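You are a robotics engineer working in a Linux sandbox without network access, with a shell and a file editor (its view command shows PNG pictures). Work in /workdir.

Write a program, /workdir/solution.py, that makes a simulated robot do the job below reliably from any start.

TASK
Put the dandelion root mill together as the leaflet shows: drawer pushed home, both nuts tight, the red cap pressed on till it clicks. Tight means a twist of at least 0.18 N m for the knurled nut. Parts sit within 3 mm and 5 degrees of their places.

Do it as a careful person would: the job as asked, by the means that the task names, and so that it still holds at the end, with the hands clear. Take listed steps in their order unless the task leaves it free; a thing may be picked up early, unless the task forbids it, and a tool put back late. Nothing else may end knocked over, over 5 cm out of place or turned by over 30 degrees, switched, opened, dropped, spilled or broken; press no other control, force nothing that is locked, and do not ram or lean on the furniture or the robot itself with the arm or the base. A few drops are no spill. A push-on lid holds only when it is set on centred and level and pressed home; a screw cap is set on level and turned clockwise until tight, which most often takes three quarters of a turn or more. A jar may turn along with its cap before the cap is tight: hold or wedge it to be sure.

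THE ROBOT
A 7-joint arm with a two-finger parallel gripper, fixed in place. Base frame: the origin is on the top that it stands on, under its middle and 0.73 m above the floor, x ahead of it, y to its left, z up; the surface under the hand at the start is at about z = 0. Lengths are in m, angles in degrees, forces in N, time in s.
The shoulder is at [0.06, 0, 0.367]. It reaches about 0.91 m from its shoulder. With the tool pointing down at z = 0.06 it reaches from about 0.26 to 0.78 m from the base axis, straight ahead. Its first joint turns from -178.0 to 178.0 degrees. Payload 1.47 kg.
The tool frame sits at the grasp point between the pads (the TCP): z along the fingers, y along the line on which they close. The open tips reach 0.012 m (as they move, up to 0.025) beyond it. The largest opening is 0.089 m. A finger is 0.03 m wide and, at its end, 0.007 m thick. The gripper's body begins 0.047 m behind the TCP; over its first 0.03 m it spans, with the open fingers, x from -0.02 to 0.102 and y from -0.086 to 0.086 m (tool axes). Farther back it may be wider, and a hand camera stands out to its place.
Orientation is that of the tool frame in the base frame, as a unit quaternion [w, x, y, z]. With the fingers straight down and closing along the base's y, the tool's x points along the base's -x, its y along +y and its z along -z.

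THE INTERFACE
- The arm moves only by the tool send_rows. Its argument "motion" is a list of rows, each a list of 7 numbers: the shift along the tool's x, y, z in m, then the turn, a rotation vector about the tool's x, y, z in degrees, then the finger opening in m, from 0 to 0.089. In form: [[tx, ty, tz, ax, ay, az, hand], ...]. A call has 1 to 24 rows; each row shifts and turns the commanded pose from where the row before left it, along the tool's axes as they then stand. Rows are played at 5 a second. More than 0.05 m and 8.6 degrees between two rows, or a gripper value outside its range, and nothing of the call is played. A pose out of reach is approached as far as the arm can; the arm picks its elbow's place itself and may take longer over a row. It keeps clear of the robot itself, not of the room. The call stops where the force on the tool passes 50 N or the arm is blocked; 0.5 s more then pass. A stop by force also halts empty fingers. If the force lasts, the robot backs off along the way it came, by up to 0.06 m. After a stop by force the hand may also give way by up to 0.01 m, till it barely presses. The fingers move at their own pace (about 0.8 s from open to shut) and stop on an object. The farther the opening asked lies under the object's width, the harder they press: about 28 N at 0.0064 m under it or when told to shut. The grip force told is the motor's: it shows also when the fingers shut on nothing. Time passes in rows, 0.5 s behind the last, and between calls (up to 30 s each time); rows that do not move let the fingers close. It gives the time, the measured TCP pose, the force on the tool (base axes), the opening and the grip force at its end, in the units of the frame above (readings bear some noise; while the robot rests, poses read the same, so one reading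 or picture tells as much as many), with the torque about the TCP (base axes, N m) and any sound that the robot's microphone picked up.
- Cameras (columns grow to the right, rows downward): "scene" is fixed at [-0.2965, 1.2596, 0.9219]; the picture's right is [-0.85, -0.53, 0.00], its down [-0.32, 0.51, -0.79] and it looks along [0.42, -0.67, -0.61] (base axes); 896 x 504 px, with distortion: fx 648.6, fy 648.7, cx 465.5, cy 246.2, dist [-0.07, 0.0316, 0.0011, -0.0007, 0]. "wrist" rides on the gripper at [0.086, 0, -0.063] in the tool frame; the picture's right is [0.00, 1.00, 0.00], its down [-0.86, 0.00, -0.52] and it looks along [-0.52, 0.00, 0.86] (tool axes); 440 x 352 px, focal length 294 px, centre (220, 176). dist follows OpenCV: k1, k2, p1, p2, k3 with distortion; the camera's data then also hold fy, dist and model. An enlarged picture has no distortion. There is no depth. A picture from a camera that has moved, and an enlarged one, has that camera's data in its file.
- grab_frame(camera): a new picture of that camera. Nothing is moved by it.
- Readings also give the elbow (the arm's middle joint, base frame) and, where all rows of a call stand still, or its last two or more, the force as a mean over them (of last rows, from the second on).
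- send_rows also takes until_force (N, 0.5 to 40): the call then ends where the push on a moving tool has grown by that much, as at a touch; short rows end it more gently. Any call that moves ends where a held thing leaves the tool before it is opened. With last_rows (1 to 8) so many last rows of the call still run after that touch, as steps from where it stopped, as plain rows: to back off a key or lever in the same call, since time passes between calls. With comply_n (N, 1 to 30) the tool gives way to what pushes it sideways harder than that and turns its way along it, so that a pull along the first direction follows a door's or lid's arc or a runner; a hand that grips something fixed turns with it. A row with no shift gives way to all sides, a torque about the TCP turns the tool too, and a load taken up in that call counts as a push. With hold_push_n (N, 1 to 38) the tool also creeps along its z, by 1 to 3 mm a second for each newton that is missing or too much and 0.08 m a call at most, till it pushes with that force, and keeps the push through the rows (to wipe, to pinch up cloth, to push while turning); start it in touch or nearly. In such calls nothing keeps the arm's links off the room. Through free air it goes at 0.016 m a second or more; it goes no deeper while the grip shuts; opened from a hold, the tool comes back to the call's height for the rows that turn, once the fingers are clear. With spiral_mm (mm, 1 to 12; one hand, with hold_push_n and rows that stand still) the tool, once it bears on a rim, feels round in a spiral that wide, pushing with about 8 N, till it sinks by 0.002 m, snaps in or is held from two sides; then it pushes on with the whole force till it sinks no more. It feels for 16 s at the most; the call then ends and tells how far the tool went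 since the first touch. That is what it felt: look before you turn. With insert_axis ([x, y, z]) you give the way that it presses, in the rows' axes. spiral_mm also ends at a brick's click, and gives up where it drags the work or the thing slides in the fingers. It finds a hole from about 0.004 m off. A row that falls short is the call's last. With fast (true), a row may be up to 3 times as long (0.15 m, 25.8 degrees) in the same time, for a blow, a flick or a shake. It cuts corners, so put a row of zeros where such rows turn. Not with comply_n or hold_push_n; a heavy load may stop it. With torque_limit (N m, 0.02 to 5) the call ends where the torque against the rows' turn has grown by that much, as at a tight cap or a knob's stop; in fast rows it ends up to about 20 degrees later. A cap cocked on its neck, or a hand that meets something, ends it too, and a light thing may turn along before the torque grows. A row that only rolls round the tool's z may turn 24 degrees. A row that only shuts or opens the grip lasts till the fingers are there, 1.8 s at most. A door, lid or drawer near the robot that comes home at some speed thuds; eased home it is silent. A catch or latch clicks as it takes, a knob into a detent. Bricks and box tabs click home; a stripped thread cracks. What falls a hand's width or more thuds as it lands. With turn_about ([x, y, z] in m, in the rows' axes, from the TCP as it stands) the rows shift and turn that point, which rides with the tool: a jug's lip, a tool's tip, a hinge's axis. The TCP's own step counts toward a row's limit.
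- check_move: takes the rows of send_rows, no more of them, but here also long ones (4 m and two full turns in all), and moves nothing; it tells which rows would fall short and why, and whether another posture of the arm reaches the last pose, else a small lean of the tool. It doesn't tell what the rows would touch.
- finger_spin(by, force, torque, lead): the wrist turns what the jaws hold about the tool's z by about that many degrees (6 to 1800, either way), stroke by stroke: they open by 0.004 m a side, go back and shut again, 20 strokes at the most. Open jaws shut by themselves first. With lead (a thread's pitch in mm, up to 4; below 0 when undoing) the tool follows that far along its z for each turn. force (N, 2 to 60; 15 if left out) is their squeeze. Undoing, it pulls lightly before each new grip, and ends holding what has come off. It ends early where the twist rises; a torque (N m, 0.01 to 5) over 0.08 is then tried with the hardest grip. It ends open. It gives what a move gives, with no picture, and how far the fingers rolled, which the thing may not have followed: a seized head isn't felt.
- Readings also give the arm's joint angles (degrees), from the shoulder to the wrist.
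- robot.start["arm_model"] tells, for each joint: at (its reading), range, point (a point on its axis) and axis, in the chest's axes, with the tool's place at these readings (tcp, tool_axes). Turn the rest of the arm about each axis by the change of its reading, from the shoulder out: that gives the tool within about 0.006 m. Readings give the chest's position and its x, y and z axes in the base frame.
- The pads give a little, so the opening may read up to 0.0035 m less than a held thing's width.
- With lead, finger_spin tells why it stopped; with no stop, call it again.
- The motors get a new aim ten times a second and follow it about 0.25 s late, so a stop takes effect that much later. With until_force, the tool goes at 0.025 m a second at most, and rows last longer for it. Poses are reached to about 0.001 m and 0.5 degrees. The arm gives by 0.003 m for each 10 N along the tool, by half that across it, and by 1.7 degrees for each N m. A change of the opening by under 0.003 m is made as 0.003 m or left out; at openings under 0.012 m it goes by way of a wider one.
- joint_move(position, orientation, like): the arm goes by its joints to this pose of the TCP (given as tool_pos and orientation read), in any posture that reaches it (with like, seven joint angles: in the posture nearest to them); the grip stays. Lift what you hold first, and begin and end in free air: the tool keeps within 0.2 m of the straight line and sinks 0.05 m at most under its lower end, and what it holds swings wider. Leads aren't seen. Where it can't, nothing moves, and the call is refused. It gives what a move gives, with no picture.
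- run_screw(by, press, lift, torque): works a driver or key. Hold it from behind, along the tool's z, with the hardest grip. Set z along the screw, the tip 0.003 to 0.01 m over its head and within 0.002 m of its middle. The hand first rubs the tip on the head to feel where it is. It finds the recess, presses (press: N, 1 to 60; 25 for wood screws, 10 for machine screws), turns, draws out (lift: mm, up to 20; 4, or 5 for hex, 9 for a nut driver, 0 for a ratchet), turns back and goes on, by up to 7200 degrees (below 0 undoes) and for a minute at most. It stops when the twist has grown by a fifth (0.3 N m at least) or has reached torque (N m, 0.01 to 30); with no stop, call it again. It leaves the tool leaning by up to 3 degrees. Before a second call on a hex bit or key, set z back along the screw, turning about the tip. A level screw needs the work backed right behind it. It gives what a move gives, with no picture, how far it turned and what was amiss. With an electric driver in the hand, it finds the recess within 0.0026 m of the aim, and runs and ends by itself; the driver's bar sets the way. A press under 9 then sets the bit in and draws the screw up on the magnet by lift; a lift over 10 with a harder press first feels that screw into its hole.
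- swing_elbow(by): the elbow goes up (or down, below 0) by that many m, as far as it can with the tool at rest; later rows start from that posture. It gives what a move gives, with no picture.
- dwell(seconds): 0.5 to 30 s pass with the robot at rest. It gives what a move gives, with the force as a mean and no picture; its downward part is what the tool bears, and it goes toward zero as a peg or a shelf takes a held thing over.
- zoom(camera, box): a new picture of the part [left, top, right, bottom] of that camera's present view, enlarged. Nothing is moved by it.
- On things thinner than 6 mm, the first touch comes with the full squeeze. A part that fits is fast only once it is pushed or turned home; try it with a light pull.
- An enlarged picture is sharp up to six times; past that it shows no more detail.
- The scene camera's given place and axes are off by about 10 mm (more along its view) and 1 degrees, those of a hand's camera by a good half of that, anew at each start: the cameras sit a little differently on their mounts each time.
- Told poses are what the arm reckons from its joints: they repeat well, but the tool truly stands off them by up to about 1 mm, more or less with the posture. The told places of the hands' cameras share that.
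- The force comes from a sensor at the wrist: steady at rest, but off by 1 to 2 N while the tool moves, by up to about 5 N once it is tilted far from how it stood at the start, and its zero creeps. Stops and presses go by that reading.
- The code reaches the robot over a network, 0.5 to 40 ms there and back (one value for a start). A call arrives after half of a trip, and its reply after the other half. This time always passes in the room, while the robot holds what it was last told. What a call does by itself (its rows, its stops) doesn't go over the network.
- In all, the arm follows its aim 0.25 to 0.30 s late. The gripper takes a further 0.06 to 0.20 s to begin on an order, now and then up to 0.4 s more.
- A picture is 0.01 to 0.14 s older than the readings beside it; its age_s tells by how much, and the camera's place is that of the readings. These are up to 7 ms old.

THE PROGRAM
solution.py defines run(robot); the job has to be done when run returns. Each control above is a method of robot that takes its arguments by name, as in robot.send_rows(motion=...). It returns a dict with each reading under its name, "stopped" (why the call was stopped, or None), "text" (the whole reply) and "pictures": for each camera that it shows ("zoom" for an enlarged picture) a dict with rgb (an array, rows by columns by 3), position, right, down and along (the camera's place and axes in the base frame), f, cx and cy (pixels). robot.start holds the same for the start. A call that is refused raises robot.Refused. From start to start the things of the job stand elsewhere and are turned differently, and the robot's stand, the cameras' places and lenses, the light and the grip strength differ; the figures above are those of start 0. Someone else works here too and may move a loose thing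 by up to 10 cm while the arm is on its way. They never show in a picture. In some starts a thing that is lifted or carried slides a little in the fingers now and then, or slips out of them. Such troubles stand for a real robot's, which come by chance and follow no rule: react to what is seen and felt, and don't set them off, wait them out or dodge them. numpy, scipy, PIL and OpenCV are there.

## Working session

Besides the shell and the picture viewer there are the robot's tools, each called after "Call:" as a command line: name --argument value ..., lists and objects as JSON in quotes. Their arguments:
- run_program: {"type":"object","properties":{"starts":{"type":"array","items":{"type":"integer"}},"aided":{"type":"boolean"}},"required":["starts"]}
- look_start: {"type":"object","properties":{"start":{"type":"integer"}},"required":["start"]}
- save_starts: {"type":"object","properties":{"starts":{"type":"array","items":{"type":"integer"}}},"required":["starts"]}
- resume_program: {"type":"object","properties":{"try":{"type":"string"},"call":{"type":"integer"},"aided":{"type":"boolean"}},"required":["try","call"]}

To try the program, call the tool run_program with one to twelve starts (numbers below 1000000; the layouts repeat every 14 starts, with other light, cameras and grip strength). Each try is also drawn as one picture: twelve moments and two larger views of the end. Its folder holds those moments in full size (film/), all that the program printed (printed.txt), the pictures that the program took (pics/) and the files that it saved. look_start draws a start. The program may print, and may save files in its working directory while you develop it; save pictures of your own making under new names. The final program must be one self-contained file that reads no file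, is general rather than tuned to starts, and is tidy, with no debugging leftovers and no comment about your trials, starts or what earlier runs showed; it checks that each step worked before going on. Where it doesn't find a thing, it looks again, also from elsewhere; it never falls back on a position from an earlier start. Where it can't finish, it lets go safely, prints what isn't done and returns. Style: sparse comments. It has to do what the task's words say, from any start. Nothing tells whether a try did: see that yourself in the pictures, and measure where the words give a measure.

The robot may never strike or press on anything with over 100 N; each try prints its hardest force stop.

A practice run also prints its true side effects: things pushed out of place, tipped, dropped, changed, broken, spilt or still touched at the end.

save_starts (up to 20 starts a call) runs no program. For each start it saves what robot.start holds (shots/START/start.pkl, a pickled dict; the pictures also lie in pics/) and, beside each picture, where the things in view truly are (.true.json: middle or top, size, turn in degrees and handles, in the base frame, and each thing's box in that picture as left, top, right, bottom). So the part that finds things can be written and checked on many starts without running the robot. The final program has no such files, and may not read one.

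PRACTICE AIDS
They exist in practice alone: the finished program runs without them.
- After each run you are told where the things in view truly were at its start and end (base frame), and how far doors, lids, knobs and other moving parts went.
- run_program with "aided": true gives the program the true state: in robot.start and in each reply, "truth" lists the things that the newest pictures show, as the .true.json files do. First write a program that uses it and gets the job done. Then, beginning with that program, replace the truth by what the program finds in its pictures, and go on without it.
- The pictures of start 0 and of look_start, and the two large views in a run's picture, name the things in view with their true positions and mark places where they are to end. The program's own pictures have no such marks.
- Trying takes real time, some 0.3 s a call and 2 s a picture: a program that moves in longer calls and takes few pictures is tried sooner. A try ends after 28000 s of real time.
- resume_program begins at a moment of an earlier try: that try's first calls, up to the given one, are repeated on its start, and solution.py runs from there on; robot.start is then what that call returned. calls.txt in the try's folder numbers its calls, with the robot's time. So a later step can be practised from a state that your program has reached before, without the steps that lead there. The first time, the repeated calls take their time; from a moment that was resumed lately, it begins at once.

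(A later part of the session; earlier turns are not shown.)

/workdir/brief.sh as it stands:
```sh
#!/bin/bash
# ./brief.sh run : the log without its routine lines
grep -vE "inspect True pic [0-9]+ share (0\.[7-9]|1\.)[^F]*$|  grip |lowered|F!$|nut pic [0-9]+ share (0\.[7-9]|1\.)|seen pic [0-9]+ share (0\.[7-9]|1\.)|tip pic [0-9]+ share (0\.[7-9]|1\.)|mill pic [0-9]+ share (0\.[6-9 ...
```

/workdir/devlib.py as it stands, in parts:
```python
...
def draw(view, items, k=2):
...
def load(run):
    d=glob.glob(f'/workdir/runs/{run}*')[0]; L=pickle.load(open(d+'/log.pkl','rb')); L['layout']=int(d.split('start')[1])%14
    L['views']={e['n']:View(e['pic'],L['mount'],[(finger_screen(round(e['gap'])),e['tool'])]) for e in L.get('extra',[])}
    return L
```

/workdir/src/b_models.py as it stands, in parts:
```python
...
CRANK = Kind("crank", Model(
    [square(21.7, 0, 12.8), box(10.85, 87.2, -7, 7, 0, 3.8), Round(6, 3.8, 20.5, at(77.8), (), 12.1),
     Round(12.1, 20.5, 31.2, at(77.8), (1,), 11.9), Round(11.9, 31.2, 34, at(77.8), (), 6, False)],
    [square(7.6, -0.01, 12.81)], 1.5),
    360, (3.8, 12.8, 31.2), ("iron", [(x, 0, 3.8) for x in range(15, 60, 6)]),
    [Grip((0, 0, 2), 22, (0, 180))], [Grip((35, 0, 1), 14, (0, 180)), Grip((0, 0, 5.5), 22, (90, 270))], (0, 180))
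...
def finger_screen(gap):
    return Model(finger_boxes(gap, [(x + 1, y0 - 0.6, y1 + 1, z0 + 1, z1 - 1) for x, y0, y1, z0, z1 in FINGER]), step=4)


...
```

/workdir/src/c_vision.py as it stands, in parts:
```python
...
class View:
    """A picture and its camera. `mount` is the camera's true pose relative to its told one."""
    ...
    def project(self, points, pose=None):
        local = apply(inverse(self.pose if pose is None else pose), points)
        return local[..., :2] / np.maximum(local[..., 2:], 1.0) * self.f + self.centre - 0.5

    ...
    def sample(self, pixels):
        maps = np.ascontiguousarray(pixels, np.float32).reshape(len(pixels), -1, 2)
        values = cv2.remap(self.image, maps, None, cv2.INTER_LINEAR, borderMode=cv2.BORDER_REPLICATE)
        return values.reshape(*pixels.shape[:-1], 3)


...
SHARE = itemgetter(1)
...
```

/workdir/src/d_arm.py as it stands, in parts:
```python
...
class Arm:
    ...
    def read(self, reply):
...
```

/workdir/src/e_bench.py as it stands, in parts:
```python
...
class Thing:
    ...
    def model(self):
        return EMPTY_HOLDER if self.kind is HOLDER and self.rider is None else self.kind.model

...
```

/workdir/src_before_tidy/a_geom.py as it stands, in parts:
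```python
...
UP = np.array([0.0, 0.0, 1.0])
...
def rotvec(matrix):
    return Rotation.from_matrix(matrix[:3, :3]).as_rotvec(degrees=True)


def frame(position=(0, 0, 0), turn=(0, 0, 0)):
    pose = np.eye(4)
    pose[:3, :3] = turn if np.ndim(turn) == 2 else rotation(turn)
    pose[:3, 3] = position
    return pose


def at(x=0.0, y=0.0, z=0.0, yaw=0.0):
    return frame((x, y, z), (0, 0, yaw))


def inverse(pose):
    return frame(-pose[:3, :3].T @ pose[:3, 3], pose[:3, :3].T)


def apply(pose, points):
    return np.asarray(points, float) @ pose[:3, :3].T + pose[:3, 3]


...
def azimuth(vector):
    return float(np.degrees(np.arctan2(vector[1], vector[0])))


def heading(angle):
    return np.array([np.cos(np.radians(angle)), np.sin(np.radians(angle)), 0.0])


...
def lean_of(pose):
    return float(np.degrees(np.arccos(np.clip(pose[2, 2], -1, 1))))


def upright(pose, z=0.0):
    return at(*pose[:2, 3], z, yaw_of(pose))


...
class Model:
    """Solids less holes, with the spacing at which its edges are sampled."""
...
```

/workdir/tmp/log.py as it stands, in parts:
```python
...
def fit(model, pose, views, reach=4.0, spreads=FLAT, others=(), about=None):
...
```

Call:
run_program --starts '[94,95,96,97,98,99,100,101,102,103,104,105]'

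```text
start 94: the program ran to its end; ended at 1082 s after 390 calls; force stops 0; side effects: none; picture: runs/045_start94/film.png
truly, at the start (base frame, m): grounds drawer middle [0.227, 0.271, 0.024], turned 105.0 degrees; ring burr middle [0.491, 0.18, 0.011], turned 143.0 degrees; burr spindle middle [0.6, 0.393, 0.073], turned 16.0 degrees; mill hopper middle [0.24, 0.393, 0.023], turned 72.0 degrees; bearing bridge middle [0.713, 0.276, 0.01], turned -180.0 degrees; spacer collar middle [0.338, 0.207, 0.008], turned -161.0 degrees; mill crank middle [0.397, 0.525, 0.017], turned -123.0 degrees; knurled nut middle [0.565, 0.302, 0.008], turned 66.0 degrees; knurled nut middle [0.674, 0.109, 0.008], turned 155.0 degrees; spindle cap middle [0.397, 0.114, 0.009], turned -65.0 degrees; spindle holder middle [0.6, 0.393, 0.01], turned 16.0 degrees
truly, at the end (base frame, m): grounds drawer middle [0.421, 0.353, 0.034], turned 0.0 degrees; ring burr middle [0.42, 0.372, 0.085], turned -120.0 degrees; burr spindle middle [0.42, 0.372, 0.127], turned 91.0 degrees; mill hopper middle [0.421, 0.372, 0.105], turned 47.0 degrees; bearing bridge middle [0.419, 0.372, 0.138], turned 180.0 degrees; spacer collar middle [0.42, 0.372, 0.156], turned -148.0 degrees; mill crank middle [0.46, 0.373, 0.179], turned 1.0 degrees; knurled nut middle [0.373, 0.372, 0.144], turned 102.0 degrees; knurled nut middle [0.467, 0.372, 0.143], turned 150.0 degrees; spindle cap middle [0.42, 0.372, 0.188], turned -33.0 degrees; spindle holder middle [0.6, 0.393, 0.01], turned 16.0 degrees
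the ring burr: the arm didn't get where it was sent (stopped in row 4: the held thing left the tool; the commanded pose is now the measured one)
the ring burr: the ring burr wasn't gripped
The mill is put together.

start 95: the program ran to its end; ended at 978 s after 402 calls; force stops 0; side effects: none; picture: runs/045_start95/film.png
truly, at the start (base frame, m): grounds drawer middle [0.149, 0.271, 0.024], turned 37.0 degrees; ring burr middle [0.493, 0.284, 0.011], turned -93.0 degrees; burr spindle middle [0.511, 0.366, 0.073], turned 13.0 degrees; mill hopper middle [0.212, 0.429, 0.023], turned -81.0 degrees; bearing bridge middle [0.437, 0.178, 0.01], turned -31.0 degrees; spacer collar middle [0.323, 0.248, 0.008], turned -126.0 degrees; mill crank middle [0.542, 0.063, 0.017], turned 74.0 degrees; knurled nut middle [0.719, 0.202, 0.008], turned 76.0 degrees; knurled nut middle [0.707, 0.334, 0.008], turned -82.0 degrees; spindle cap middle [0.348, 0.157, 0.009], turned 35.0 degrees; spindle holder middle [0.511, 0.366, 0.01], turned 13.0 degrees
truly, at the end (base frame, m): grounds drawer middle [0.37, 0.353, 0.034], turned 0.0 degrees; ring burr middle [0.37, 0.372, 0.085], turned 1.0 degrees; burr spindle middle [0.37, 0.372, 0.127], turned 90.0 degrees; mill hopper middle [0.37, 0.371, 0.105], turned -105.0 degrees; bearing bridge middle [0.369, 0.372, 0.138], turned 0.0 degrees; spacer collar middle [0.369, 0.372, 0.156], turned -1.0 degrees; mill crank middle [0.41, 0.372, 0.179], turned 0.0 degrees; knurled nut middle [0.417, 0.372, 0.144], turned 97.0 degrees; knurled nut middle [0.323, 0.372, 0.144], turned -107.0 degrees; spindle cap middle [0.37, 0.372, 0.188], turned 57.0 degrees; spindle holder middle [0.51, 0.366, 0.01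], turned 13.0 degrees; mill leaflet middle [0.654, 0.598, 0.133], turned 0.0 degrees
the bridge: the bridge wasn't gripped
the left nut: the arm didn't get where it was sent (stopped in row 7: the held thing left the tool; the commanded pose is now the measured one)
The mill is put together.

start 96: the program ran to its end; ended at 932 s after 371 calls; force stops 0; side effects: none; picture: runs/045_start96/film.png
truly, at the start (base frame, m): grounds drawer middle [0.07, 0.446, 0.024], turned -109.0 degrees; ring burr middle [0.499, 0.216, 0.011], turned 161.0 degrees; burr spindle middle [0.451, 0.399, 0.073], turned 2.0 degrees; mill hopper middle [0.195, 0.409, 0.023], turned -12.0 degrees; bearing bridge middle [0.62, 0.213, 0.01], turned -36.0 degrees; spacer collar middle [0.329, 0.157, 0.008], turned 59.0 degrees; mill crank middle [0.559, 0.374, 0.017], turned 130.0 degrees; knurled nut middle [0.713, 0.344, 0.008], turned 156.0 degrees; knurled nut middle [0.343, 0.213, 0.008], turned 17.0 degrees; spindle cap middle [0.046, 0.286, 0.009], turned 92.0 degrees; spindle holder middle [0.451, 0.399, 0.01], turned 2.0 degrees; mill leaflet middle [0.635, 0.583, 0.133], turned 3.0 degrees
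truly, at the end (base frame, m): grounds drawer middle [0.319, 0.353, 0.034], turned 0.0 degrees; ring burr middle [0.32, 0.372, 0.085], turned -180.0 degrees; burr spindle middle [0.32, 0.372, 0.127], turned 89.0 degrees; mill hopper middle [0.32, 0.371, 0.105], turned 19.0 degrees; bearing bridge middle [0.319, 0.372, 0.138], turned 0.0 degrees; spacer collar middle [0.32, 0.372, 0.156], turned 87.0 degrees; mill crank middle [0.36, 0.372, 0.179], turned -1.0 degrees; knurled nut middle [0.273, 0.372, 0.144], turned -81.0 degrees; knurled nut middle [0.367, 0.372, 0.143], turned -48.0 degrees; spindle cap middle [0.32, 0.372, 0.188], turned -20.0 degrees; spindle holder middle [0.451, 0.399, 0.01], turned 2.0 degrees; mill leaflet middle [0.635, 0.583, 0.133], turned 3.0 degrees
The mill is put together.

start 97: the program ran to its end; ended at 1056 s after 469 calls; force stops 0; side effects: none; picture: runs/045_start97/film.png
truly, at the start (base frame, m): grounds drawer middle [0.202, 0.278, 0.024], turned 10.0 degrees; ring burr middle [0.515, 0.22, 0.011], turned -55.0 degrees; burr spindle middle [0.585, 0.355, 0.073], turned 6.0 degrees; mill hopper middle [0.105, 0.402, 0.023], turned 147.0 degrees; bearing bridge middle [0.794, 0.266, 0.01], turned -93.0 degrees; spacer collar middle [0.491, 0.122, 0.008], turned 95.0 degrees; mill crank middle [0.748, 0.401, 0.017], turned 139.0 degrees; knurled nut middle [0.647, 0.277, 0.008], turned -13.0 degrees; knurled nut middle [0.314, 0.219, 0.008], turned -118.0 degrees; spindle cap middle [0.053, 0.259, 0.009], turned -56.0 degrees; spindle holder middle [0.585, 0.355, 0.01], turned 6.0 degrees
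truly, at the end (base frame, m): grounds drawer middle [0.421, 0.353, 0.034], turned 0.0 degrees; ring burr middle [0.42, 0.372, 0.085], turned -60.0 degrees; burr spindle middle [0.42, 0.372, 0.127], turned -89.0 degrees; mill hopper middle [0.419, 0.373, 0.105], turned 100.0 degrees; bearing bridge middle [0.419, 0.373, 0.138], turned 180.0 degrees; spacer collar middle [0.419, 0.372, 0.156], turned 123.0 degrees; mill crank middle [0.46, 0.373, 0.179], turned 1.0 degrees; knurled nut middle [0.373, 0.372, 0.144], turned 40.0 degrees; knurled nut middle [0.467, 0.372, 0.143], turned -133.0 degrees; spindle cap middle [0.42, 0.373, 0.188], turned -99.0 degrees; spindle holder middle [0.586, 0.354, 0.01], turned 7.0 degrees; mill leaflet middle [0.726, 0.591, 0.133], turned 0.0 degrees
the spindle: the arm didn't get where it was sent (stopped in row 7: the held thing left the tool; the commanded pose is now the measured one)
the crank: the arm didn't get where it was sent (stopped in row 4: the held thing left the tool; the commanded pose is now the measured one)
The mill is put together.

start 98: the program ran to its end; ended at 963 s after 419 calls; force stops 0; side effects: none; picture: runs/045_start98/film.png
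truly, at the start (base frame, m): grounds drawer middle [0.231, 0.592, 0.024], turned 56.0 degrees; ring burr middle [0.293, 0.183, 0.011], turned 175.0 degrees; burr spindle middle [0.494, 0.381, 0.073], turned -105.0 degrees; mill hopper middle [0.486, 0.571, 0.023], turned -77.0 degrees; bearing bridge middle [0.397, 0.141, 0.01], turned -107.0 degrees; spacer collar middle [0.268, 0.701, 0.008], turned -103.0 degrees; mill crank middle [0.192, 0.334, 0.017], turned 146.0 degrees; knurled nut middle [0.203, 0.099, 0.008], turned -96.0 degrees; knurled nut middle [0.289, 0.113, 0.008], turned 96.0 degrees; spindle cap middle [0.357, 0.721, 0.009], turned 24.0 degrees
truly, at the end (base frame, m): grounds drawer middle [0.353, 0.43, 0.034], turned -90.0 degrees; ring burr middle [0.372, 0.43, 0.085], turned -150.0 degrees; burr spindle middle [0.372, 0.43, 0.127], turned -90.0 degrees; mill hopper middle [0.373, 0.43, 0.105], turned -72.0 degrees; bearing bridge middle [0.372, 0.431, 0.138], turned -90.0 degrees; spacer collar middle [0.372, 0.43, 0.156], turned -115.0 degrees; mill crank middle [0.372, 0.39, 0.179], turned -90.0 degrees; knurled nut middle [0.372, 0.477, 0.144], turned -15.0 degrees; knurled nut middle [0.372, 0.383, 0.143], turned 79.0 degrees; spindle cap middle [0.372, 0.43, 0.188], turned 10.0 degrees; spindle holder middle [0.494, 0.38, 0.01], turned -105.0 degrees; mill leaflet middle [0.55, 0.075, 0.133], turned -89.0 degrees
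the right nut: the arm didn't get where it was sent (stopped in row 10: the held thing left the tool; the commanded pose is now the measured one)
The mill is put together.

start 99: the program ran to its end; ended at 982 s after 403 calls; force stops 0; side effects: none; picture: runs/045_start99/film.png
truly, at the start (base frame, m): grounds drawer middle [0.369, 0.299, 0.024], turned -109.0 degrees; ring burr middle [0.697, -0.23, 0.011], turned 21.0 degrees; burr spindle middle [0.628, 0.07, 0.073], turned -40.0 degrees; mill hopper middle [0.337, 0.011, 0.023], turned -75.0 degrees; bearing bridge middle [0.711, -0.062, 0.01], turned -50.0 degrees; spacer collar middle [0.467, 0.17, 0.008], turned 42.0 degrees; mill crank middle [0.526, -0.263, 0.017], turned -32.0 degrees; knurled nut middle [0.38, -0.057, 0.008], turned -6.0 degrees; knurled nut middle [0.604, -0.358, 0.008], turned 124.0 degrees; spindle cap middle [0.423, -0.097, 0.009], turned 25.0 degrees
truly, at the end (base frame, m): grounds drawer middle [0.511, -0.012, 0.034], turned -45.0 degrees; ring burr middle [0.525, 0.001, 0.085], turned 15.0 degrees; burr spindle middle [0.524, 0.002, 0.127], turned -45.0 degrees; mill hopper middle [0.526, 0.002, 0.105], turned -81.0 degrees; bearing bridge middle [0.524, 0.002, 0.138], turned -45.0 degrees; spacer collar middle [0.524, 0.002, 0.156], turned 24.0 degrees; mill crank middle [0.553, -0.027, 0.179], turned -45.0 degrees; knurled nut middle [0.491, 0.035, 0.143], turned -8.0 degrees; knurled nut middle [0.558, -0.032, 0.143], turned 145.0 degrees; spindle cap middle [0.525, 0.002, 0.188], turned 43.0 degrees; spindle holder middle [0.627, 0.069, 0.01], turned -40.0 degrees; mill leaflet middle [0.891, -0.054, 0.133], turned -45.0 degrees
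The mill is put together.

start 100: the program ran to its end; ended at 2775 s after 1556 calls; force stops 0; side effects: none; picture: runs/045_start100/film.png
truly, at the start (base frame, m): grounds drawer middle [0.312, 0.133, 0.024], turned 157.0 degrees; ring burr middle [0.772, 0.16, 0.011], turned -78.0 degrees; burr spindle middle [0.538, 0.352, 0.073], turned 7.0 degrees; mill hopper middle [0.16, 0.406, 0.023], turned 25.0 degrees; bearing bridge middle [0.531, 0.239, 0.01], turned 28.0 degrees; spacer collar middle [0.008, 0.283, 0.008], turned -77.0 degrees; mill crank middle [0.654, 0.368, 0.017], turned 119.0 degrees; knurled nut middle [0.692, 0.239, 0.008], turned -32.0 degrees; knurled nut middle [0.466, 0.101, 0.008], turned -10.0 degrees; spindle cap middle [0.088, 0.31, 0.009], turned 91.0 degrees; lettuce sign middle [-0.075, 0.359, 0.038], turned 0.0 degrees; flower sign middle [-0.075, 0.415, 0.038], turned 0.0 degrees; lettuce heart middle [-0.07, 0.242, 0.014], turned 84.0 degrees
truly, at the end (base frame, m): grounds drawer middle [0.37, 0.353, 0.034], turned 0.0 degrees; ring burr middle [0.371, 0.372, 0.085], turned -60.0 degrees; burr spindle middle [0.37, 0.372, 0.127], turned -90.0 degrees; mill hopper middle [0.371, 0.373, 0.105], turned -6.0 degrees; bearing bridge middle [0.369, 0.372, 0.138], turned 0.0 degrees; spacer collar middle [0.37, 0.372, 0.156], turned -143.0 degrees; mill crank middle [0.41, 0.371, 0.179], turned 0.0 degrees; knurled nut middle [0.323, 0.372, 0.144], turned -128.0 degrees; knurled nut middle [0.417, 0.372, 0.144], turned -7.0 degrees; spindle cap middle [0.37, 0.372, 0.188], turned 57.0 degrees; spindle holder middle [0.538, 0.357, 0.01], turned 5.0 degrees; mill leaflet middle [0.686, 0.56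, 0.133], turned 1.0 degrees
the spindle: the arm didn't get where it was sent (stopped in row 10: the held thing left the tool; the commanded pose is now the measured one)
the left nut: the nut wasn't gripped
the left nut: the arm didn't get where it was sent (stopped in row 13: the held thing left the tool; the commanded pose is now the measured one)
the crank: the arm didn't get where it was sent (stopped in row 6: the held thing left the tool; the commanded pose is now the measured one)
the crank: the crank can't be reached
the crank: the crank can't be reached
The mill is put together.

start 101: the program ran to its end; ended at 896 s after 366 calls; force stops 0; side effects: none; picture: runs/045_start101/film.png
truly, at the start (base frame, m): grounds drawer middle [0.25, 0.336, 0.024], turned 127.0 degrees; ring burr middle [0.571, 0.224, 0.011], turned -25.0 degrees; burr spindle middle [0.598, 0.385, 0.073], turned 1.0 degrees; mill hopper middle [0.303, 0.204, 0.023], turned -88.0 degrees; bearing bridge middle [0.578, 0.119, 0.01], turned 152.0 degrees; spacer collar middle [0.217, 0.495, 0.008], turned 68.0 degrees; mill crank middle [0.317, 0.493, 0.017], turned 175.0 degrees; knurled nut middle [0.38, 0.205, 0.008], turned 122.0 degrees; knurled nut middle [0.481, 0.207, 0.008], turned 30.0 degrees; spindle cap middle [0.136, 0.363, 0.009], turned -124.0 degrees
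truly, at the end (base frame, m): grounds drawer middle [0.42, 0.353, 0.034], turned 0.0 degrees; ring burr middle [0.42, 0.372, 0.085], turned 0.0 degrees; burr spindle middle [0.42, 0.372, 0.127], turned 90.0 degrees; mill hopper middle [0.421, 0.371, 0.105], turned -87.0 degrees; bearing bridge middle [0.419, 0.372, 0.138], turned 179.0 degrees; spacer collar middle [0.42, 0.372, 0.156], turned 39.0 degrees; mill crank middle [0.46, 0.372, 0.179], turned 0.0 degrees; knurled nut middle [0.467, 0.372, 0.143], turned 83.0 degrees; knurled nut middle [0.373, 0.372, 0.144], turned 158.0 degrees; spindle cap middle [0.42, 0.372, 0.188], turned -162.0 degrees; spindle holder middle [0.597, 0.386, 0.01], turned 1.0 degrees; mill leaflet middle [0.757, 0.564, 0.133], turned 6.0 degrees
The mill is put together.

start 102: the program ran to its end; ended at 871 s after 366 calls; force stops 0; side effects: none; picture: runs/045_start102/film.png
truly, at the start (base frame, m): grounds drawer middle [0.354, 0.533, 0.024], turned 5.0 degrees; ring burr middle [0.637, 0.113, 0.011], turned 99.0 degrees; burr spindle middle [0.551, 0.416, 0.073], turned -5.0 degrees; mill hopper middle [0.225, 0.424, 0.023], turned 166.0 degrees; bearing bridge middle [0.54, 0.207, 0.01], turned -153.0 degrees; spacer collar middle [0.296, 0.159, 0.008], turned -76.0 degrees; mill crank middle [0.657, 0.357, 0.017], turned -55.0 degrees; knurled nut middle [0.444, 0.233, 0.008], turned 124.0 degrees; knurled nut middle [0.763, 0.243, 0.008], turned -100.0 degrees; spindle cap middle [0.422, 0.188, 0.009], turned -32.0 degrees; lettuce sign middle [-0.025, 0.359, 0.038], turned 0.0 degrees; flower sign middle [-0.025, 0.415, 0.038], turned 0.0 degrees
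truly, at the end (base frame, m): grounds drawer middle [0.421, 0.353, 0.034], turned 0.0 degrees; ring burr middle [0.42, 0.372, 0.085], turned 120.0 degrees; burr spindle middle [0.42, 0.372, 0.127], turned -1.0 degrees; mill hopper middle [0.42, 0.373, 0.105], turned 139.0 degrees; bearing bridge middle [0.419, 0.372, 0.138], turned 180.0 degrees; spacer collar middle [0.419, 0.372, 0.156], turned -63.0 degrees; mill crank middle [0.46, 0.372, 0.179], turned -1.0 degrees; knurled nut middle [0.373, 0.372, 0.143], turned 99.0 degrees; knurled nut middle [0.467, 0.372, 0.144], turned -30.0 degrees; spindle cap middle [0.419, 0.372, 0.188], turned -11.0 degrees; spindle holder middle [0.551, 0.416, 0.01], turned -5.0 degrees; mill leaflet middle [0.707, 0.579, 0.133], turned 5.0 degrees
The mill is put together.

start 103: the program ran to its end; ended at 973 s after 379 calls; force stops 0; side effects: none; picture: runs/045_start103/film.png
truly, at the start (base frame, m): grounds drawer middle [0.344, -0.14, 0.024], turned -20.0 degrees; ring burr middle [0.707, -0.331, 0.011], turned 6.0 degrees; burr spindle middle [0.73, -0.197, 0.073], turned -53.0 degrees; mill hopper middle [0.487, 0.059, 0.023], turned 35.0 degrees; bearing bridge middle [0.608, -0.325, 0.01], turned 33.0 degrees; spacer collar middle [0.336, 0.081, 0.008], turned 151.0 degrees; mill crank middle [0.534, -0.216, 0.017], turned -58.0 degrees; knurled nut middle [0.459, -0.091, 0.008], turned 116.0 degrees; knurled nut middle [0.488, -0.257, 0.008], turned 131.0 degrees; spindle cap middle [0.552, 0.156, 0.009], turned 58.0 degrees
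truly, at the end (base frame, m): grounds drawer middle [0.582, -0.083, 0.034], turned -45.0 degrees; ring burr middle [0.595, -0.069, 0.085], turned 15.0 degrees; burr spindle middle [0.595, -0.069, 0.127], turned -44.0 degrees; mill hopper middle [0.596, -0.07, 0.105], turned 12.0 degrees; bearing bridge middle [0.595, -0.069, 0.138], turned -46.0 degrees; spacer collar middle [0.595, -0.069, 0.156], turned 135.0 degrees; mill crank middle [0.624, -0.097, 0.179], turned -44.0 degrees; knurled nut middle [0.629, -0.102, 0.143], turned -148.0 degrees; knurled nut middle [0.562, -0.036, 0.144], turned -166.0 degrees; spindle cap middle [0.595, -0.069, 0.188], turned 30.0 degrees; spindle holder middle [0.73, -0.196, 0.01], turned -53.0 degrees; mill leaflet middle [0.89, -0.078, 0.133], turned -41.0 degrees
the ring burr: the arm didn't get where it was sent (stopped in row 5: the held thing left the tool; the commanded pose is now the measured one)
The mill is put together.

start 104: the program ran to its end; ended at 916 s after 390 calls; force stops 0; side effects: none; picture: runs/045_start104/film.png
truly, at the start (base frame, m): grounds drawer middle [0.246, -0.108, 0.024], turned 11.0 degrees; ring burr middle [0.177, -0.567, 0.011], turned -63.0 degrees; burr spindle middle [0.377, -0.531, 0.073], turned -108.0 degrees; mill hopper middle [0.192, -0.406, 0.023], turned -84.0 degrees; bearing bridge middle [0.369, -0.634, 0.01], turned 162.0 degrees; spacer collar middle [0.506, -0.272, 0.008], turned 11.0 degrees; mill crank middle [0.111, -0.696, 0.017], turned -175.0 degrees; knurled nut middle [0.46, -0.613, 0.008], turned 178.0 degrees; knurled nut middle [0.257, -0.607, 0.008], turned 51.0 degrees; spindle cap middle [0.343, -0.22, 0.009], turned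 84.0 degrees
truly, at the end (base frame, m): grounds drawer middle [0.353, -0.37, 0.034], turned -90.0 degrees; ring burr middle [0.372, -0.37, 0.085], turned -30.0 degrees; burr spindle middle [0.372, -0.37, 0.127], turned -180.0 degrees; mill hopper middle [0.373, -0.37, 0.105], turned -50.0 degrees; bearing bridge middle [0.372, -0.369, 0.138], turned 90.0 degrees; spacer collar middle [0.372, -0.369, 0.156], turned -4.0 degrees; mill crank middle [0.372, -0.41, 0.179], turned -90.0 degrees; knurled nut middle [0.372, -0.323, 0.144], turned -154.0 degrees; knurled nut middle [0.372, -0.417, 0.144], turned 30.0 degrees; spindle cap middle [0.372, -0.37, 0.188], turned 69.0 degrees; spindle holder middle [0.377, -0.531, 0.01], turned -108.0 degrees; mill leaflet middle [0.592, -0.638, 0.133], turned -92.0 degrees
the drawer in its slot: the drawer wasn't gripped
The mill is put together.

start 105: the program ran to its end; ended at 884 s after 342 calls; force stops 0; side effects: none; picture: runs/045_start105/film.png
truly, at the start (base frame, m): grounds drawer middle [0.062, 0.287, 0.024], turned -170.0 degrees; ring burr middle [0.349, 0.208, 0.011], turned 81.0 degrees; burr spindle middle [0.469, 0.366, 0.073], turned 0.0 degrees; mill hopper middle [0.149, 0.503, 0.023], turned -126.0 degrees; bearing bridge middle [0.456, 0.253, 0.01], turned -70.0 degrees; spacer collar middle [0.208, 0.276, 0.008], turned -87.0 degrees; mill crank middle [0.574, 0.273, 0.017], turned 108.0 degrees; knurled nut middle [0.342, 0.554, 0.008], turned -20.0 degrees; knurled nut middle [0.337, 0.138, 0.008], turned 110.0 degrees; spindle cap middle [0.271, 0.485, 0.009], turned 126.0 degrees; flower sign middle [-0.125, 0.415, 0.038], turned 0.0 degrees; lettuce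 sign middle [-0.125, 0.359, 0.038], turned 0.0 degrees
truly, at the end (base frame, m): grounds drawer middle [0.319, 0.353, 0.034], turned 0.0 degrees; ring burr middle [0.32, 0.372, 0.085], turned 60.0 degrees; burr spindle middle [0.32, 0.373, 0.127], turned 90.0 degrees; mill hopper middle [0.32, 0.372, 0.105], turned -147.0 degrees; bearing bridge middle [0.319, 0.373, 0.138], turned 180.0 degrees; spacer collar middle [0.319, 0.373, 0.156], turned -22.0 degrees; mill crank middle [0.36, 0.373, 0.179], turned 0.0 degrees; knurled nut middle [0.367, 0.372, 0.144], turned -154.0 degrees; knurled nut middle [0.273, 0.372, 0.144], turned 158.0 degrees; spindle cap middle [0.32, 0.373, 0.188], turned 110.0 degrees; spindle holder middle [0.469, 0.366, 0.01], turned 0.0 degrees; mill leaflet middle [0.61, 0.591, 0.133], turned 0.0 degrees
The mill is put together.
```

```bash
cd /workdir; wc -l solution.py src/*.py | tail -9; ls runs | tail -3; ./brief.sh 045_start100 170 | grep -v "elbow\|send_r\|dwell" | sed -n '/== the spindle/,$p' | head -120
```

```text
  2047 solution.py
   273 src/a_geom.py
   252 src/b_models.py
   305 src/c_vision.py
   154 src/d_arm.py
   289 src/e_bench.py
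   239 src/f_hands.py
   400 src/g_mill.py
  3959 total
045_start97
045_start98
045_start99
131 == the spindle (t=237 real=549)
139 grip [-0.1 0 103.8] gap 9.9 q [3.8 31.4]
141 TROUBLE the arm didn't get where it was sent (stopped in row 10: the held thing left the tool; the commanded pose is now the measured one)
141 recover
142 == the spindle (t=256 real=565)
142 find
149 found ('spindle', 96, '[112.8 18.2 -0.1] yaw 16.0 lean 0.5')
149 shift spindle
153 inspect True pic 153 share 0.76 [1. 0.2 0] [0 0.5 -0.1] FALL 96
157 grip [-73.9 0 -2.1] gap 9.9 q [-15.8 44.4]
158 put_aside
162 hold True pic 162 share 0.61 [-76.6 1.2 -2.1] turn [0 0.1 -0.3] gap 9.9 q [-17.3 110.5]
173 inspect True pic 173 share 0.67 [2.5 -0.5 -0.1] [0 0 0.2] FALL 96
177 grip [37.3 0 63.4] gap 9.9 q [18.4 -122.2]
194 seen pic 194 share 0.68 [0.7 1.1 65.6] yaw -60.9 lean 1.6
194 == the hopper (t=346 real=662)
202 grip [0 0 55.7] gap 58.9 q [1.8 4.8]
218 == the bridge (t=395 real=712)
226 grip [0.4 0 26.5] gap 22.0 q [-10.5 -12.1]
243 == the left nut (t=438 real=764)
253 TROUBLE the nut wasn't gripped
253 recover
254 == the left nut (t=457 real=777)
259 inspect False pic 259 share 0.00 [0 0 0] [0 0 0] 
259 find
267 found ('nut', 180, '[377.1 -150.3 -0.5] yaw 1.5 lean 0.0')
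271 shift nut
279 grip [-5.5 0 29.9] gap 26.1 q [-18.2 80.2]
280 put_aside
296 grip [0.5 0 30.3] gap 26.1 q [-7.5 84.3]
298 TROUBLE the arm didn't get where it was sent (stopped in row 13: the held thing left the tool; the commanded pose is now the measured one)
298 recover
299 == the left nut (t=532 real=848)
299 find
306 found ('nut', 0, '[181.9 -73.6 -0.1] yaw 6.2 lean 0.0')
314 grip [0 0 29.4] gap 25.5 q [16.1 -50.4]
328 == the left nut run down (t=622 real=936)
338 == the right nut (t=708 real=1021)
346 grip [-0.4 0 29.7] gap 25.5 q [-0.7 -0.7]
362 == both nuts tight (t=782 real=1086)
364 finger by=900.0 m=[48.9 -0.7 165.4] F=[0 -0.6 -0.3] Tz=-0.01 g=39.7 fingers rolled: 569.0 | strokes: 5 | TIGHT
371 finger by=900.0 m=[-44.5 -1.2 166.1] F=[-0.1 -0.4 -0.2] Tz=0.0 g=38.3 fingers rolled: 159.0 | strokes: 3 | TIGHT
378 finger by=900.0 m=[49.7 -0.8 163.8] F=[-0.2 -0.7 -0.1] Tz=-0.01 g=38.3 fingers rolled: 274.0 | strokes: 9 | TIGHT
381 == the collar (t=996 real=1308)
389 grip [-0.1 0 28.8] gap 20.0 q [-2.4 10]
404 == the crank (t=1034 real=1346)
416 grip [-0.8 0 27.4] gap 22.0 q [3.6 -88.7]
418 TROUBLE the arm didn't get where it was sent (stopped in row 6: the held thing left the tool; the commanded pose is now the measured one)
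418 recover
419 == the crank (t=1054 real=1363)
423 find
486 found ('crank', 90, '[264.1 -85.9 -0.3] yaw 24.8 lean 2.3')
491 inspect False pic 491 share 0.48 [0 0 0] [0 0 0] FALL 90
491 find
520 found ('crank', 90, '[261. -87.9 -0.4] yaw 24.4 lean 3.8')
524 inspect False pic 524 share 0.40 [0 0 0] [0 0 0] FALL 90
524 find
649 found ('crank', 90, '[262.3 -86.2 -0.5] yaw 24.3 lean 2.5')
654 inspect False pic 654 share 0.50 [0 0 0] [0 0 0] FALL 90
654 find
683 found ('crank', 90, '[261.3 -88. -0.3] yaw 24.4 lean 3.8')
687 inspect False pic 687 share 0.43 [0 0 0] [0 0 0] FALL 90
687 find
716 found ('crank', 90, '[260.3 -86.8 -0.6] yaw 24.8 lean 1.9')
720 inspect False pic 720 share 0.46 [0 0 0] [0 0 0] FALL 90
720 find
749 found ('crank', 90, '[261.2 -88.2 -0.3] yaw 24.5 lean 3.6')
753 inspect False pic 753 share 0.40 [0 0 0] [0 0 0] FALL 90
753 find
877 found ('crank', 90, '[620.2 -96. -0.7] yaw -90.3 lean 4.9')
877 shift crank
877 TROUBLE the crank can't be reached
877 recover
880 == the crank (t=1756 real=3052)
884 find
891 found ('crank', 90, '[619.5 -317.1 -0.5] yaw -118.7 lean 0.1')
891 shift crank
891 TROUBLE the crank can't be reached
891 recover
892 == the crank (t=1777 real=3076)
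896 find
948 found ('crank', 90, '[261.5 -86.2 -0.5] yaw 25.6 lean 2.9')
953 inspect False pic 953 share 0.51 [0 0 0] [0 0 0] FALL 90
953 find
982 found ('crank', 90, '[261.3 -88.1 -0.3] yaw 24.5 lean 3.7')
986 inspect False pic 986 share 0.42 [0 0 0] [0 0 0] FALL 90
986 find
1111 found ('crank', 90, '[263.1 -86.8 -0.1] yaw 24.9 lean 2.5')
1116 inspect False pic 1116 share 0.55 [0 0 0] [0 0 0] FALL 90
1116 find
1239 found ('crank', 90, '[260.2 -87.4 -0.5] yaw 24.4 lean 5.0')
1243 inspect False pic 1243 share 0.46 [0 0 0] [0 0 0] FALL 90
1243 find
1271 found ('crank', 90, '[261.3 -87.9 -0.3] yaw 24.4 lean 3.6')
1275 inspect False pic 1275 share 0.43 [0 0 0] [0 0 0] FALL 90
1275 find
1303 found ('crank', 90, '[261.2 -88.2 -0.3] yaw 24.5 lean 3.7')
1307 inspect False pic 1307 share 0.43 [0 0 0] [0 0 0] FALL 90
1307 find
1335 found ('crank', 90, '[261.2 -88.3 -0.4] yaw 24.5 lean 3.6')
1339 inspect False pic 1339 share 0.46 [0 0 0] [0 0 0] FALL 90
1339 find
1463 found ('crank', 90, '[262.6 -85.8 -0.5] yaw 24.2 lean 2.7')
1468 inspect True pic 1468 share 0.55 [1.9 -0.8 1.2] [2. 1.9 -0.4] FALL 90
1472 grip [-28.4 77.8 29.] gap 23.5 q [-5.6 6.]
1473 stand_up
1484 find
1491 found ('crank', 0, '[309.8 -166.1 -0.5] yaw 108.9 lean 0.0')
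1499 grip [0.2 0 26.6] gap 22.0 q [6. -86.5]
1505 tip pic 1505 nofit [0.8 0.5 66.] yaw -56.6 lean 0.0
1518 == the cap (t=2727 real=5066)
1526 grip [-0.2 0 28.] gap 17.7 q [-1. 19.4]
1543 == the cap pressed on (t=2760 real=5104)
1552 == the crank in line with the bridge (t=2771 real=5118)
1556 end t 2774.7 real 5121 MB 712
```

View /workdir/runs/045_start100/film.png

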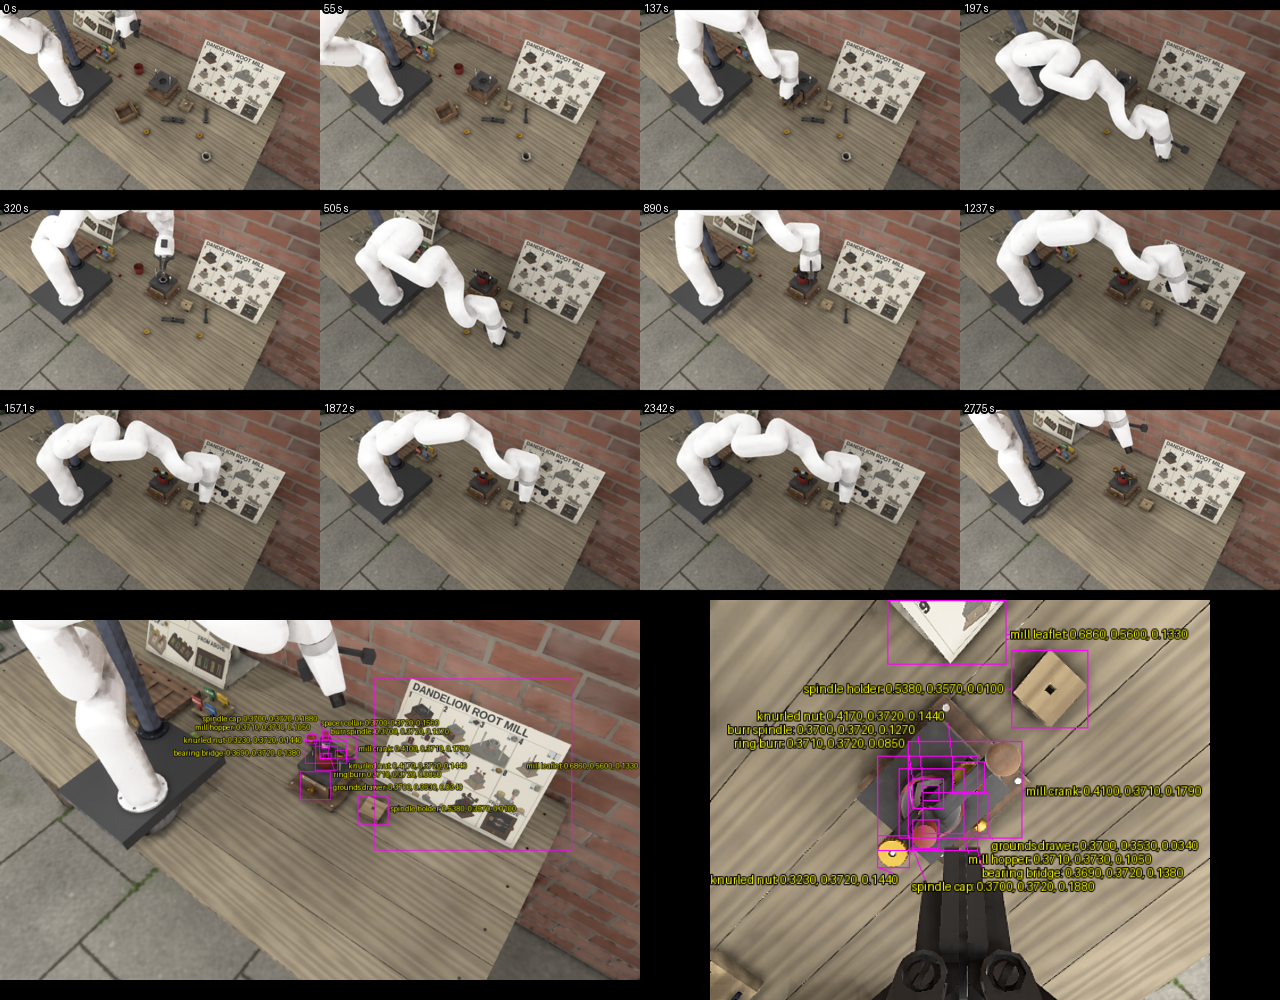

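```bash
cd /workdir; cat > tmp/t.py <<'EOF'
exec(open('/workdir/devlib.py').read())
d=pickle.load(open('/workdir/runs/045_start100/log.pkl','rb'))
ims=[]
for b in d['pics']:
    if b['n'] in (491,524,1116,1468):
        v=View(b['pic'],b['mount'],[(finger_screen(round(b['gap'])),b['tool'])]); m=eval(b['model'][0]).model
        print(b['n'],b['model'],b['share'],rotvec(inverse(upright(b['after']))@b['after']),b['after'][:3,3])
        ims.append(draw(v,[(m,b['after'])],2))
cv2.imwrite('/workdir/tmp/o.png',np.vstack([np.hstack(ims[:2]),np.hstack(ims[2:])]))
EOF
./py tmp/t.py
```

```text
491 ['CRANK.falls[0]'] 0.48324022346368717 [-2.07 -5.52 -0.1 ] [631.8  287.27   0.84]
524 ['CRANK.falls[0]'] 0.4028169014084507 [-1.23  1.7   0.02] [625.11 284.63   0.46]
1116 ['CRANK.falls[0]'] 0.553072625698324 [-2.06 -5.59 -0.1 ] [631.9  287.21   1.35]
1468 ['CRANK.falls[0]'] 0.5502793296089385 [-2.38 -7.61 -0.16] [631.95 286.93   1.27]
```

View /workdir/tmp/o.png

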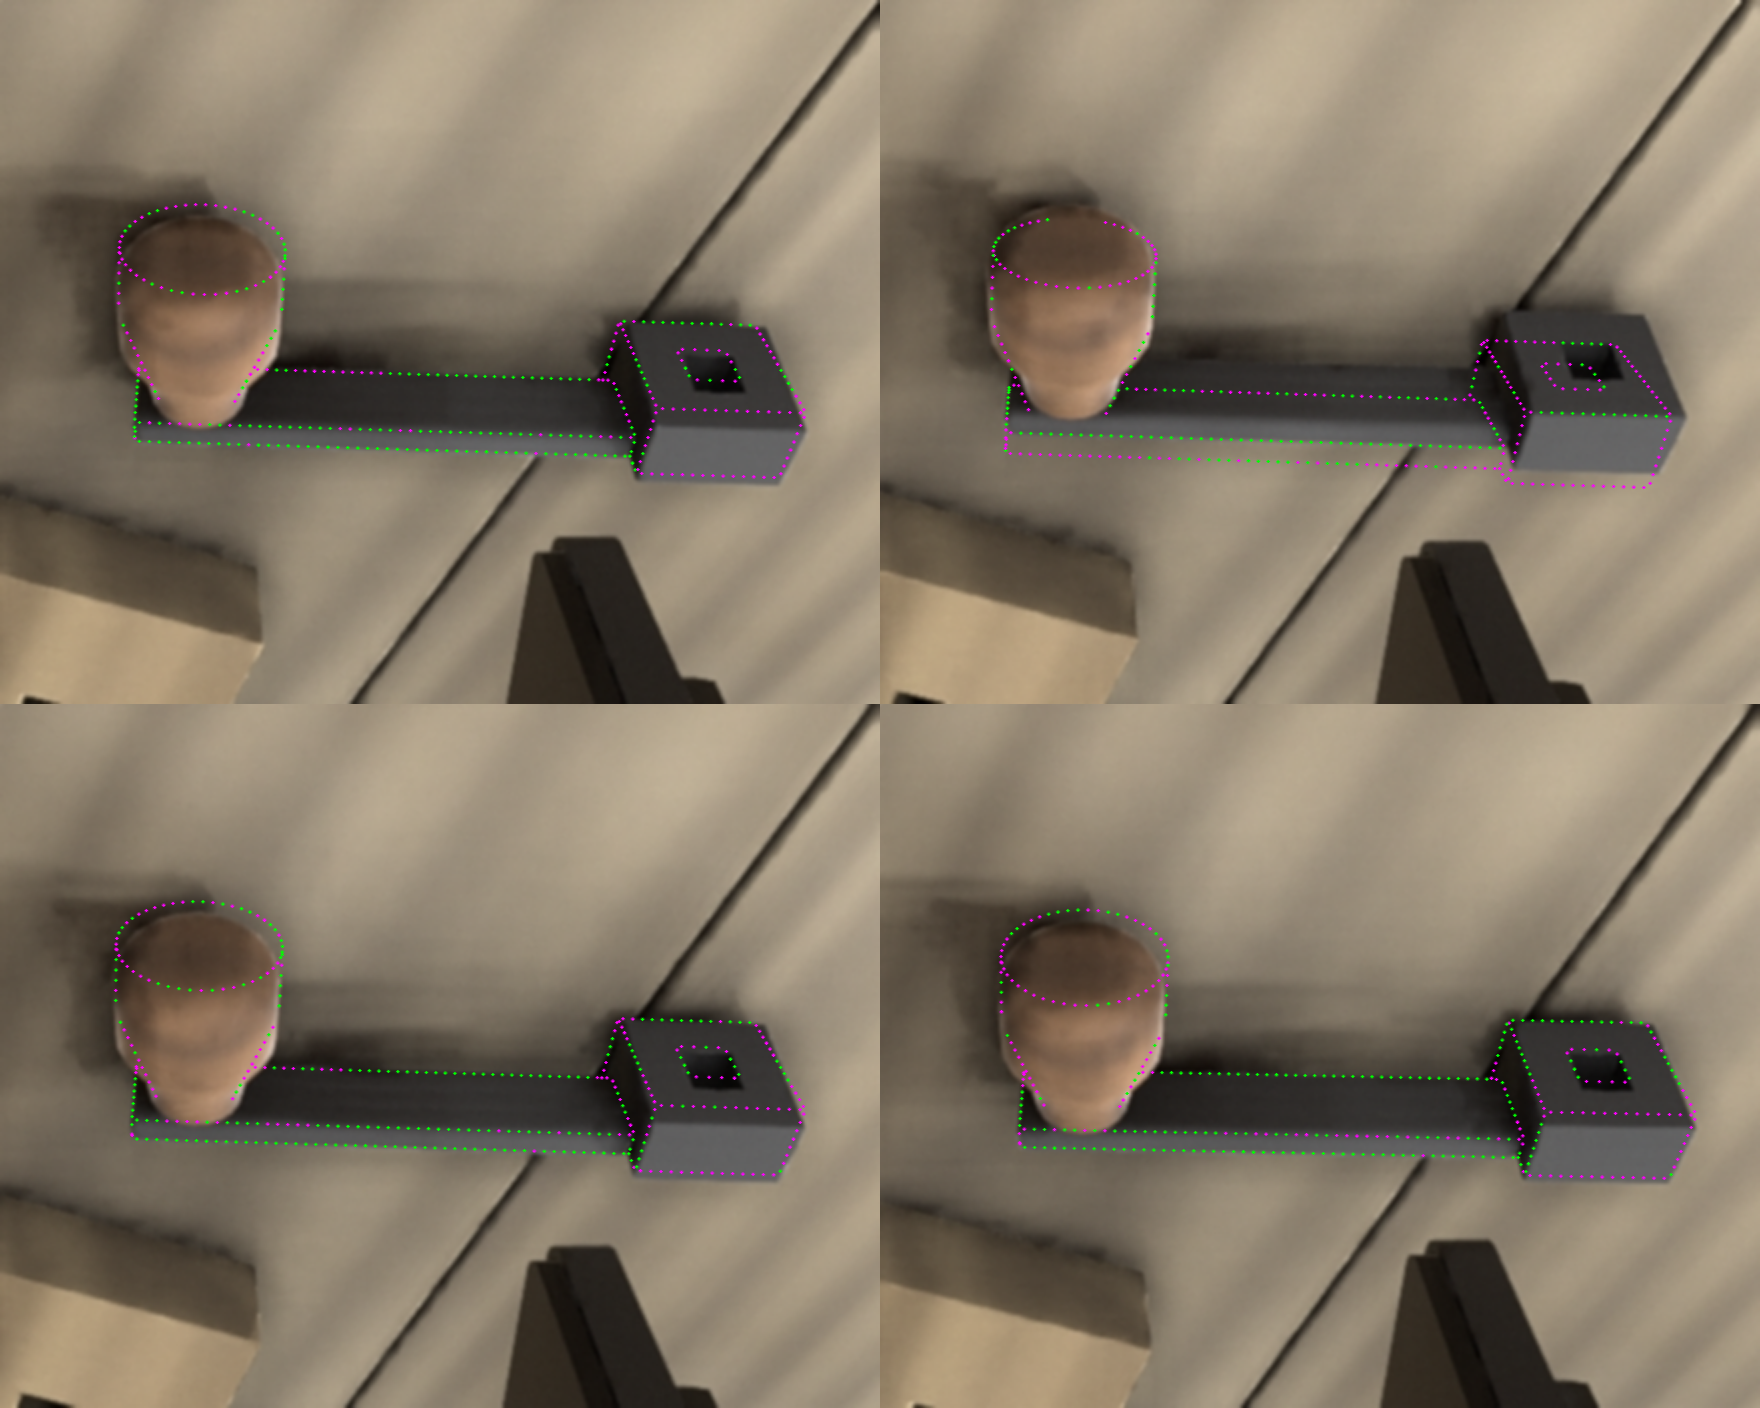

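```bash
cd /workdir; cat > tmp/t.py <<'EOF'
exec(open('/workdir/devlib.py').read())
iron=Model(CRANK.model.solids[:2],CRANK.model.holes,1.5)
for r in sorted(glob.glob('/workdir/runs/0[2-4]*/log.pkl')):
    try: d=pickle.load(open(r,'rb'))
    except Exception: continue
    k=0
    for b in d['pics']:
        if b['who']=='inspect' and b['model'] and b['model'][0] in ('CRANK.falls[0]','CRANK.falls[1]'):
            k+=1
            if k>3: break
            kind=eval(b['model'][0]); v=View(b['pic'],b['mount'],[(finger_screen(round(b['gap'])),b['tool'])])
            p0=upright(b['after'])@kind.rest
            res=[fit(iron,p0@frame((0,0,6),(a,0,0))@frame((0,0,-6))@at(dx,0,dz),[v],2.5,(10,10,10,10,3,10)) for a in (-24,-12,0,12,24) for dz in (-3,0,3) for dx in (0,)]
            p,s=max(res,key=SHARE)
            print(r[14:26],b['n'],b['model'],round(b['share'],2),'->',round(s,2),'lean',round(lean_of(p),1),'arm slope',round(np.degrees(np.arcsin(p[2,0])),1),'low',apply(p,iron.cloud)[:,2].min().round(1),apply(p,CRANK.model.cloud)[:,2].min().round(1),flush=True)
EOF
./py tmp/t.py
```

```text
023_start24/ 463 ['CRANK.falls[1]'] 0.67 -> 0.74 lean 89.5 arm slope 1.2 low 0.0 0.0
023_start24/ 483 ['CRANK.falls[1]'] 0.7 -> 0.76 lean 88.1 arm slope -0.0 low 1.0 0.6
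031_start45/ 513 ['CRANK.falls[1]'] 0.66 -> 0.75 lean 88.5 arm slope -0.3 low 0.7 -0.2
033_start47/ 328 ['CRANK.falls[1]'] 0.73 -> 0.82 lean 75.5 arm slope -2.0 low 0.9 0.9
033_start47/ 346 ['CRANK.falls[1]'] 0.67 -> 0.73 lean 87.7 arm slope -0.2 low 0.4 -0.1
033_start47/ 401 ['CRANK.falls[0]'] 0.71 -> 0.74 lean 87.4 arm slope 0.7 low 1.1 1.1
045_start100 491 ['CRANK.falls[0]'] 0.48 -> 0.68 lean 77.2 arm slope -2.9 low 1.4 1.4
045_start100 524 ['CRANK.falls[0]'] 0.4 -> 0.65 lean 77.3 arm slope -2.9 low 1.6 1.6
045_start100 654 ['CRANK.falls[0]'] 0.5 -> 0.72 lean 77.2 arm slope -3.0 low 1.4 1.4
```

```bash
cd /workdir; cat > tmp/t.py <<'EOF'
exec(open('/workdir/devlib.py').read())
iron=Model(CRANK.model.solids[:2],CRANK.model.holes,1.5)
ims=[]
for r,n in (('045_start100',654),('033_start47',346),('023_start24',483),('033_start47',401)):
    d=pickle.load(open(f'/workdir/runs/{r}/log.pkl','rb')); b=[b for b in d['pics'] if b['n']==n][0]
    kind=eval(b['model'][0]); v=View(b['pic'],b['mount'],[(finger_screen(round(b['gap'])),b['tool'])])
    p0=upright(b['after'])@kind.rest
    p,s=max([fit(iron,p0@frame((0,0,6),(a,0,0))@frame((0,0,-6))@at(0,0,dz),[v],2.5,(10,10,10,10,3,10)) for a in (-12,0,12) for dz in (-3,0,3)],key=SHARE)
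    k=p@at(77.8); e=apply(inverse(k),v.eye); a=azimuth(e)+90
    rs=np.arange(-18,18,.08); zs=np.arange(42,-3,-.08)
    P=rs[None,:,None]*heading(a)+zs[:,None,None]*UP
    im=np.clip((v.sample(v.project(apply(k,P)))-20)*1.3,0,255).astype(np.uint8)[:,:,::-1].copy()
    print(r,'elevation',np.degrees(np.arctan2(e[2]-20,np.hypot(*e[:2]))).round())
    for z in range(0,41,5):
        y=int((42-z)/.08); cv2.line(im,(0,y),(30,y),(255,255,0),1); cv2.putText(im,str(z),(32,y+4),0,.45,(255,255,0))
        for x in (-12,-6,0,6,12): cv2.circle(im,(int((x+18)/.08),y),1,(255,255,0),-1)
    ims.append(im)
cv2.imwrite('/workdir/tmp/o.png',np.hstack(ims))
EOF
./py tmp/t.py
```

```text
045_start100 elevation 43.0
033_start47 elevation 31.0
023_start24 elevation 33.0
033_start47 elevation 31.0
```

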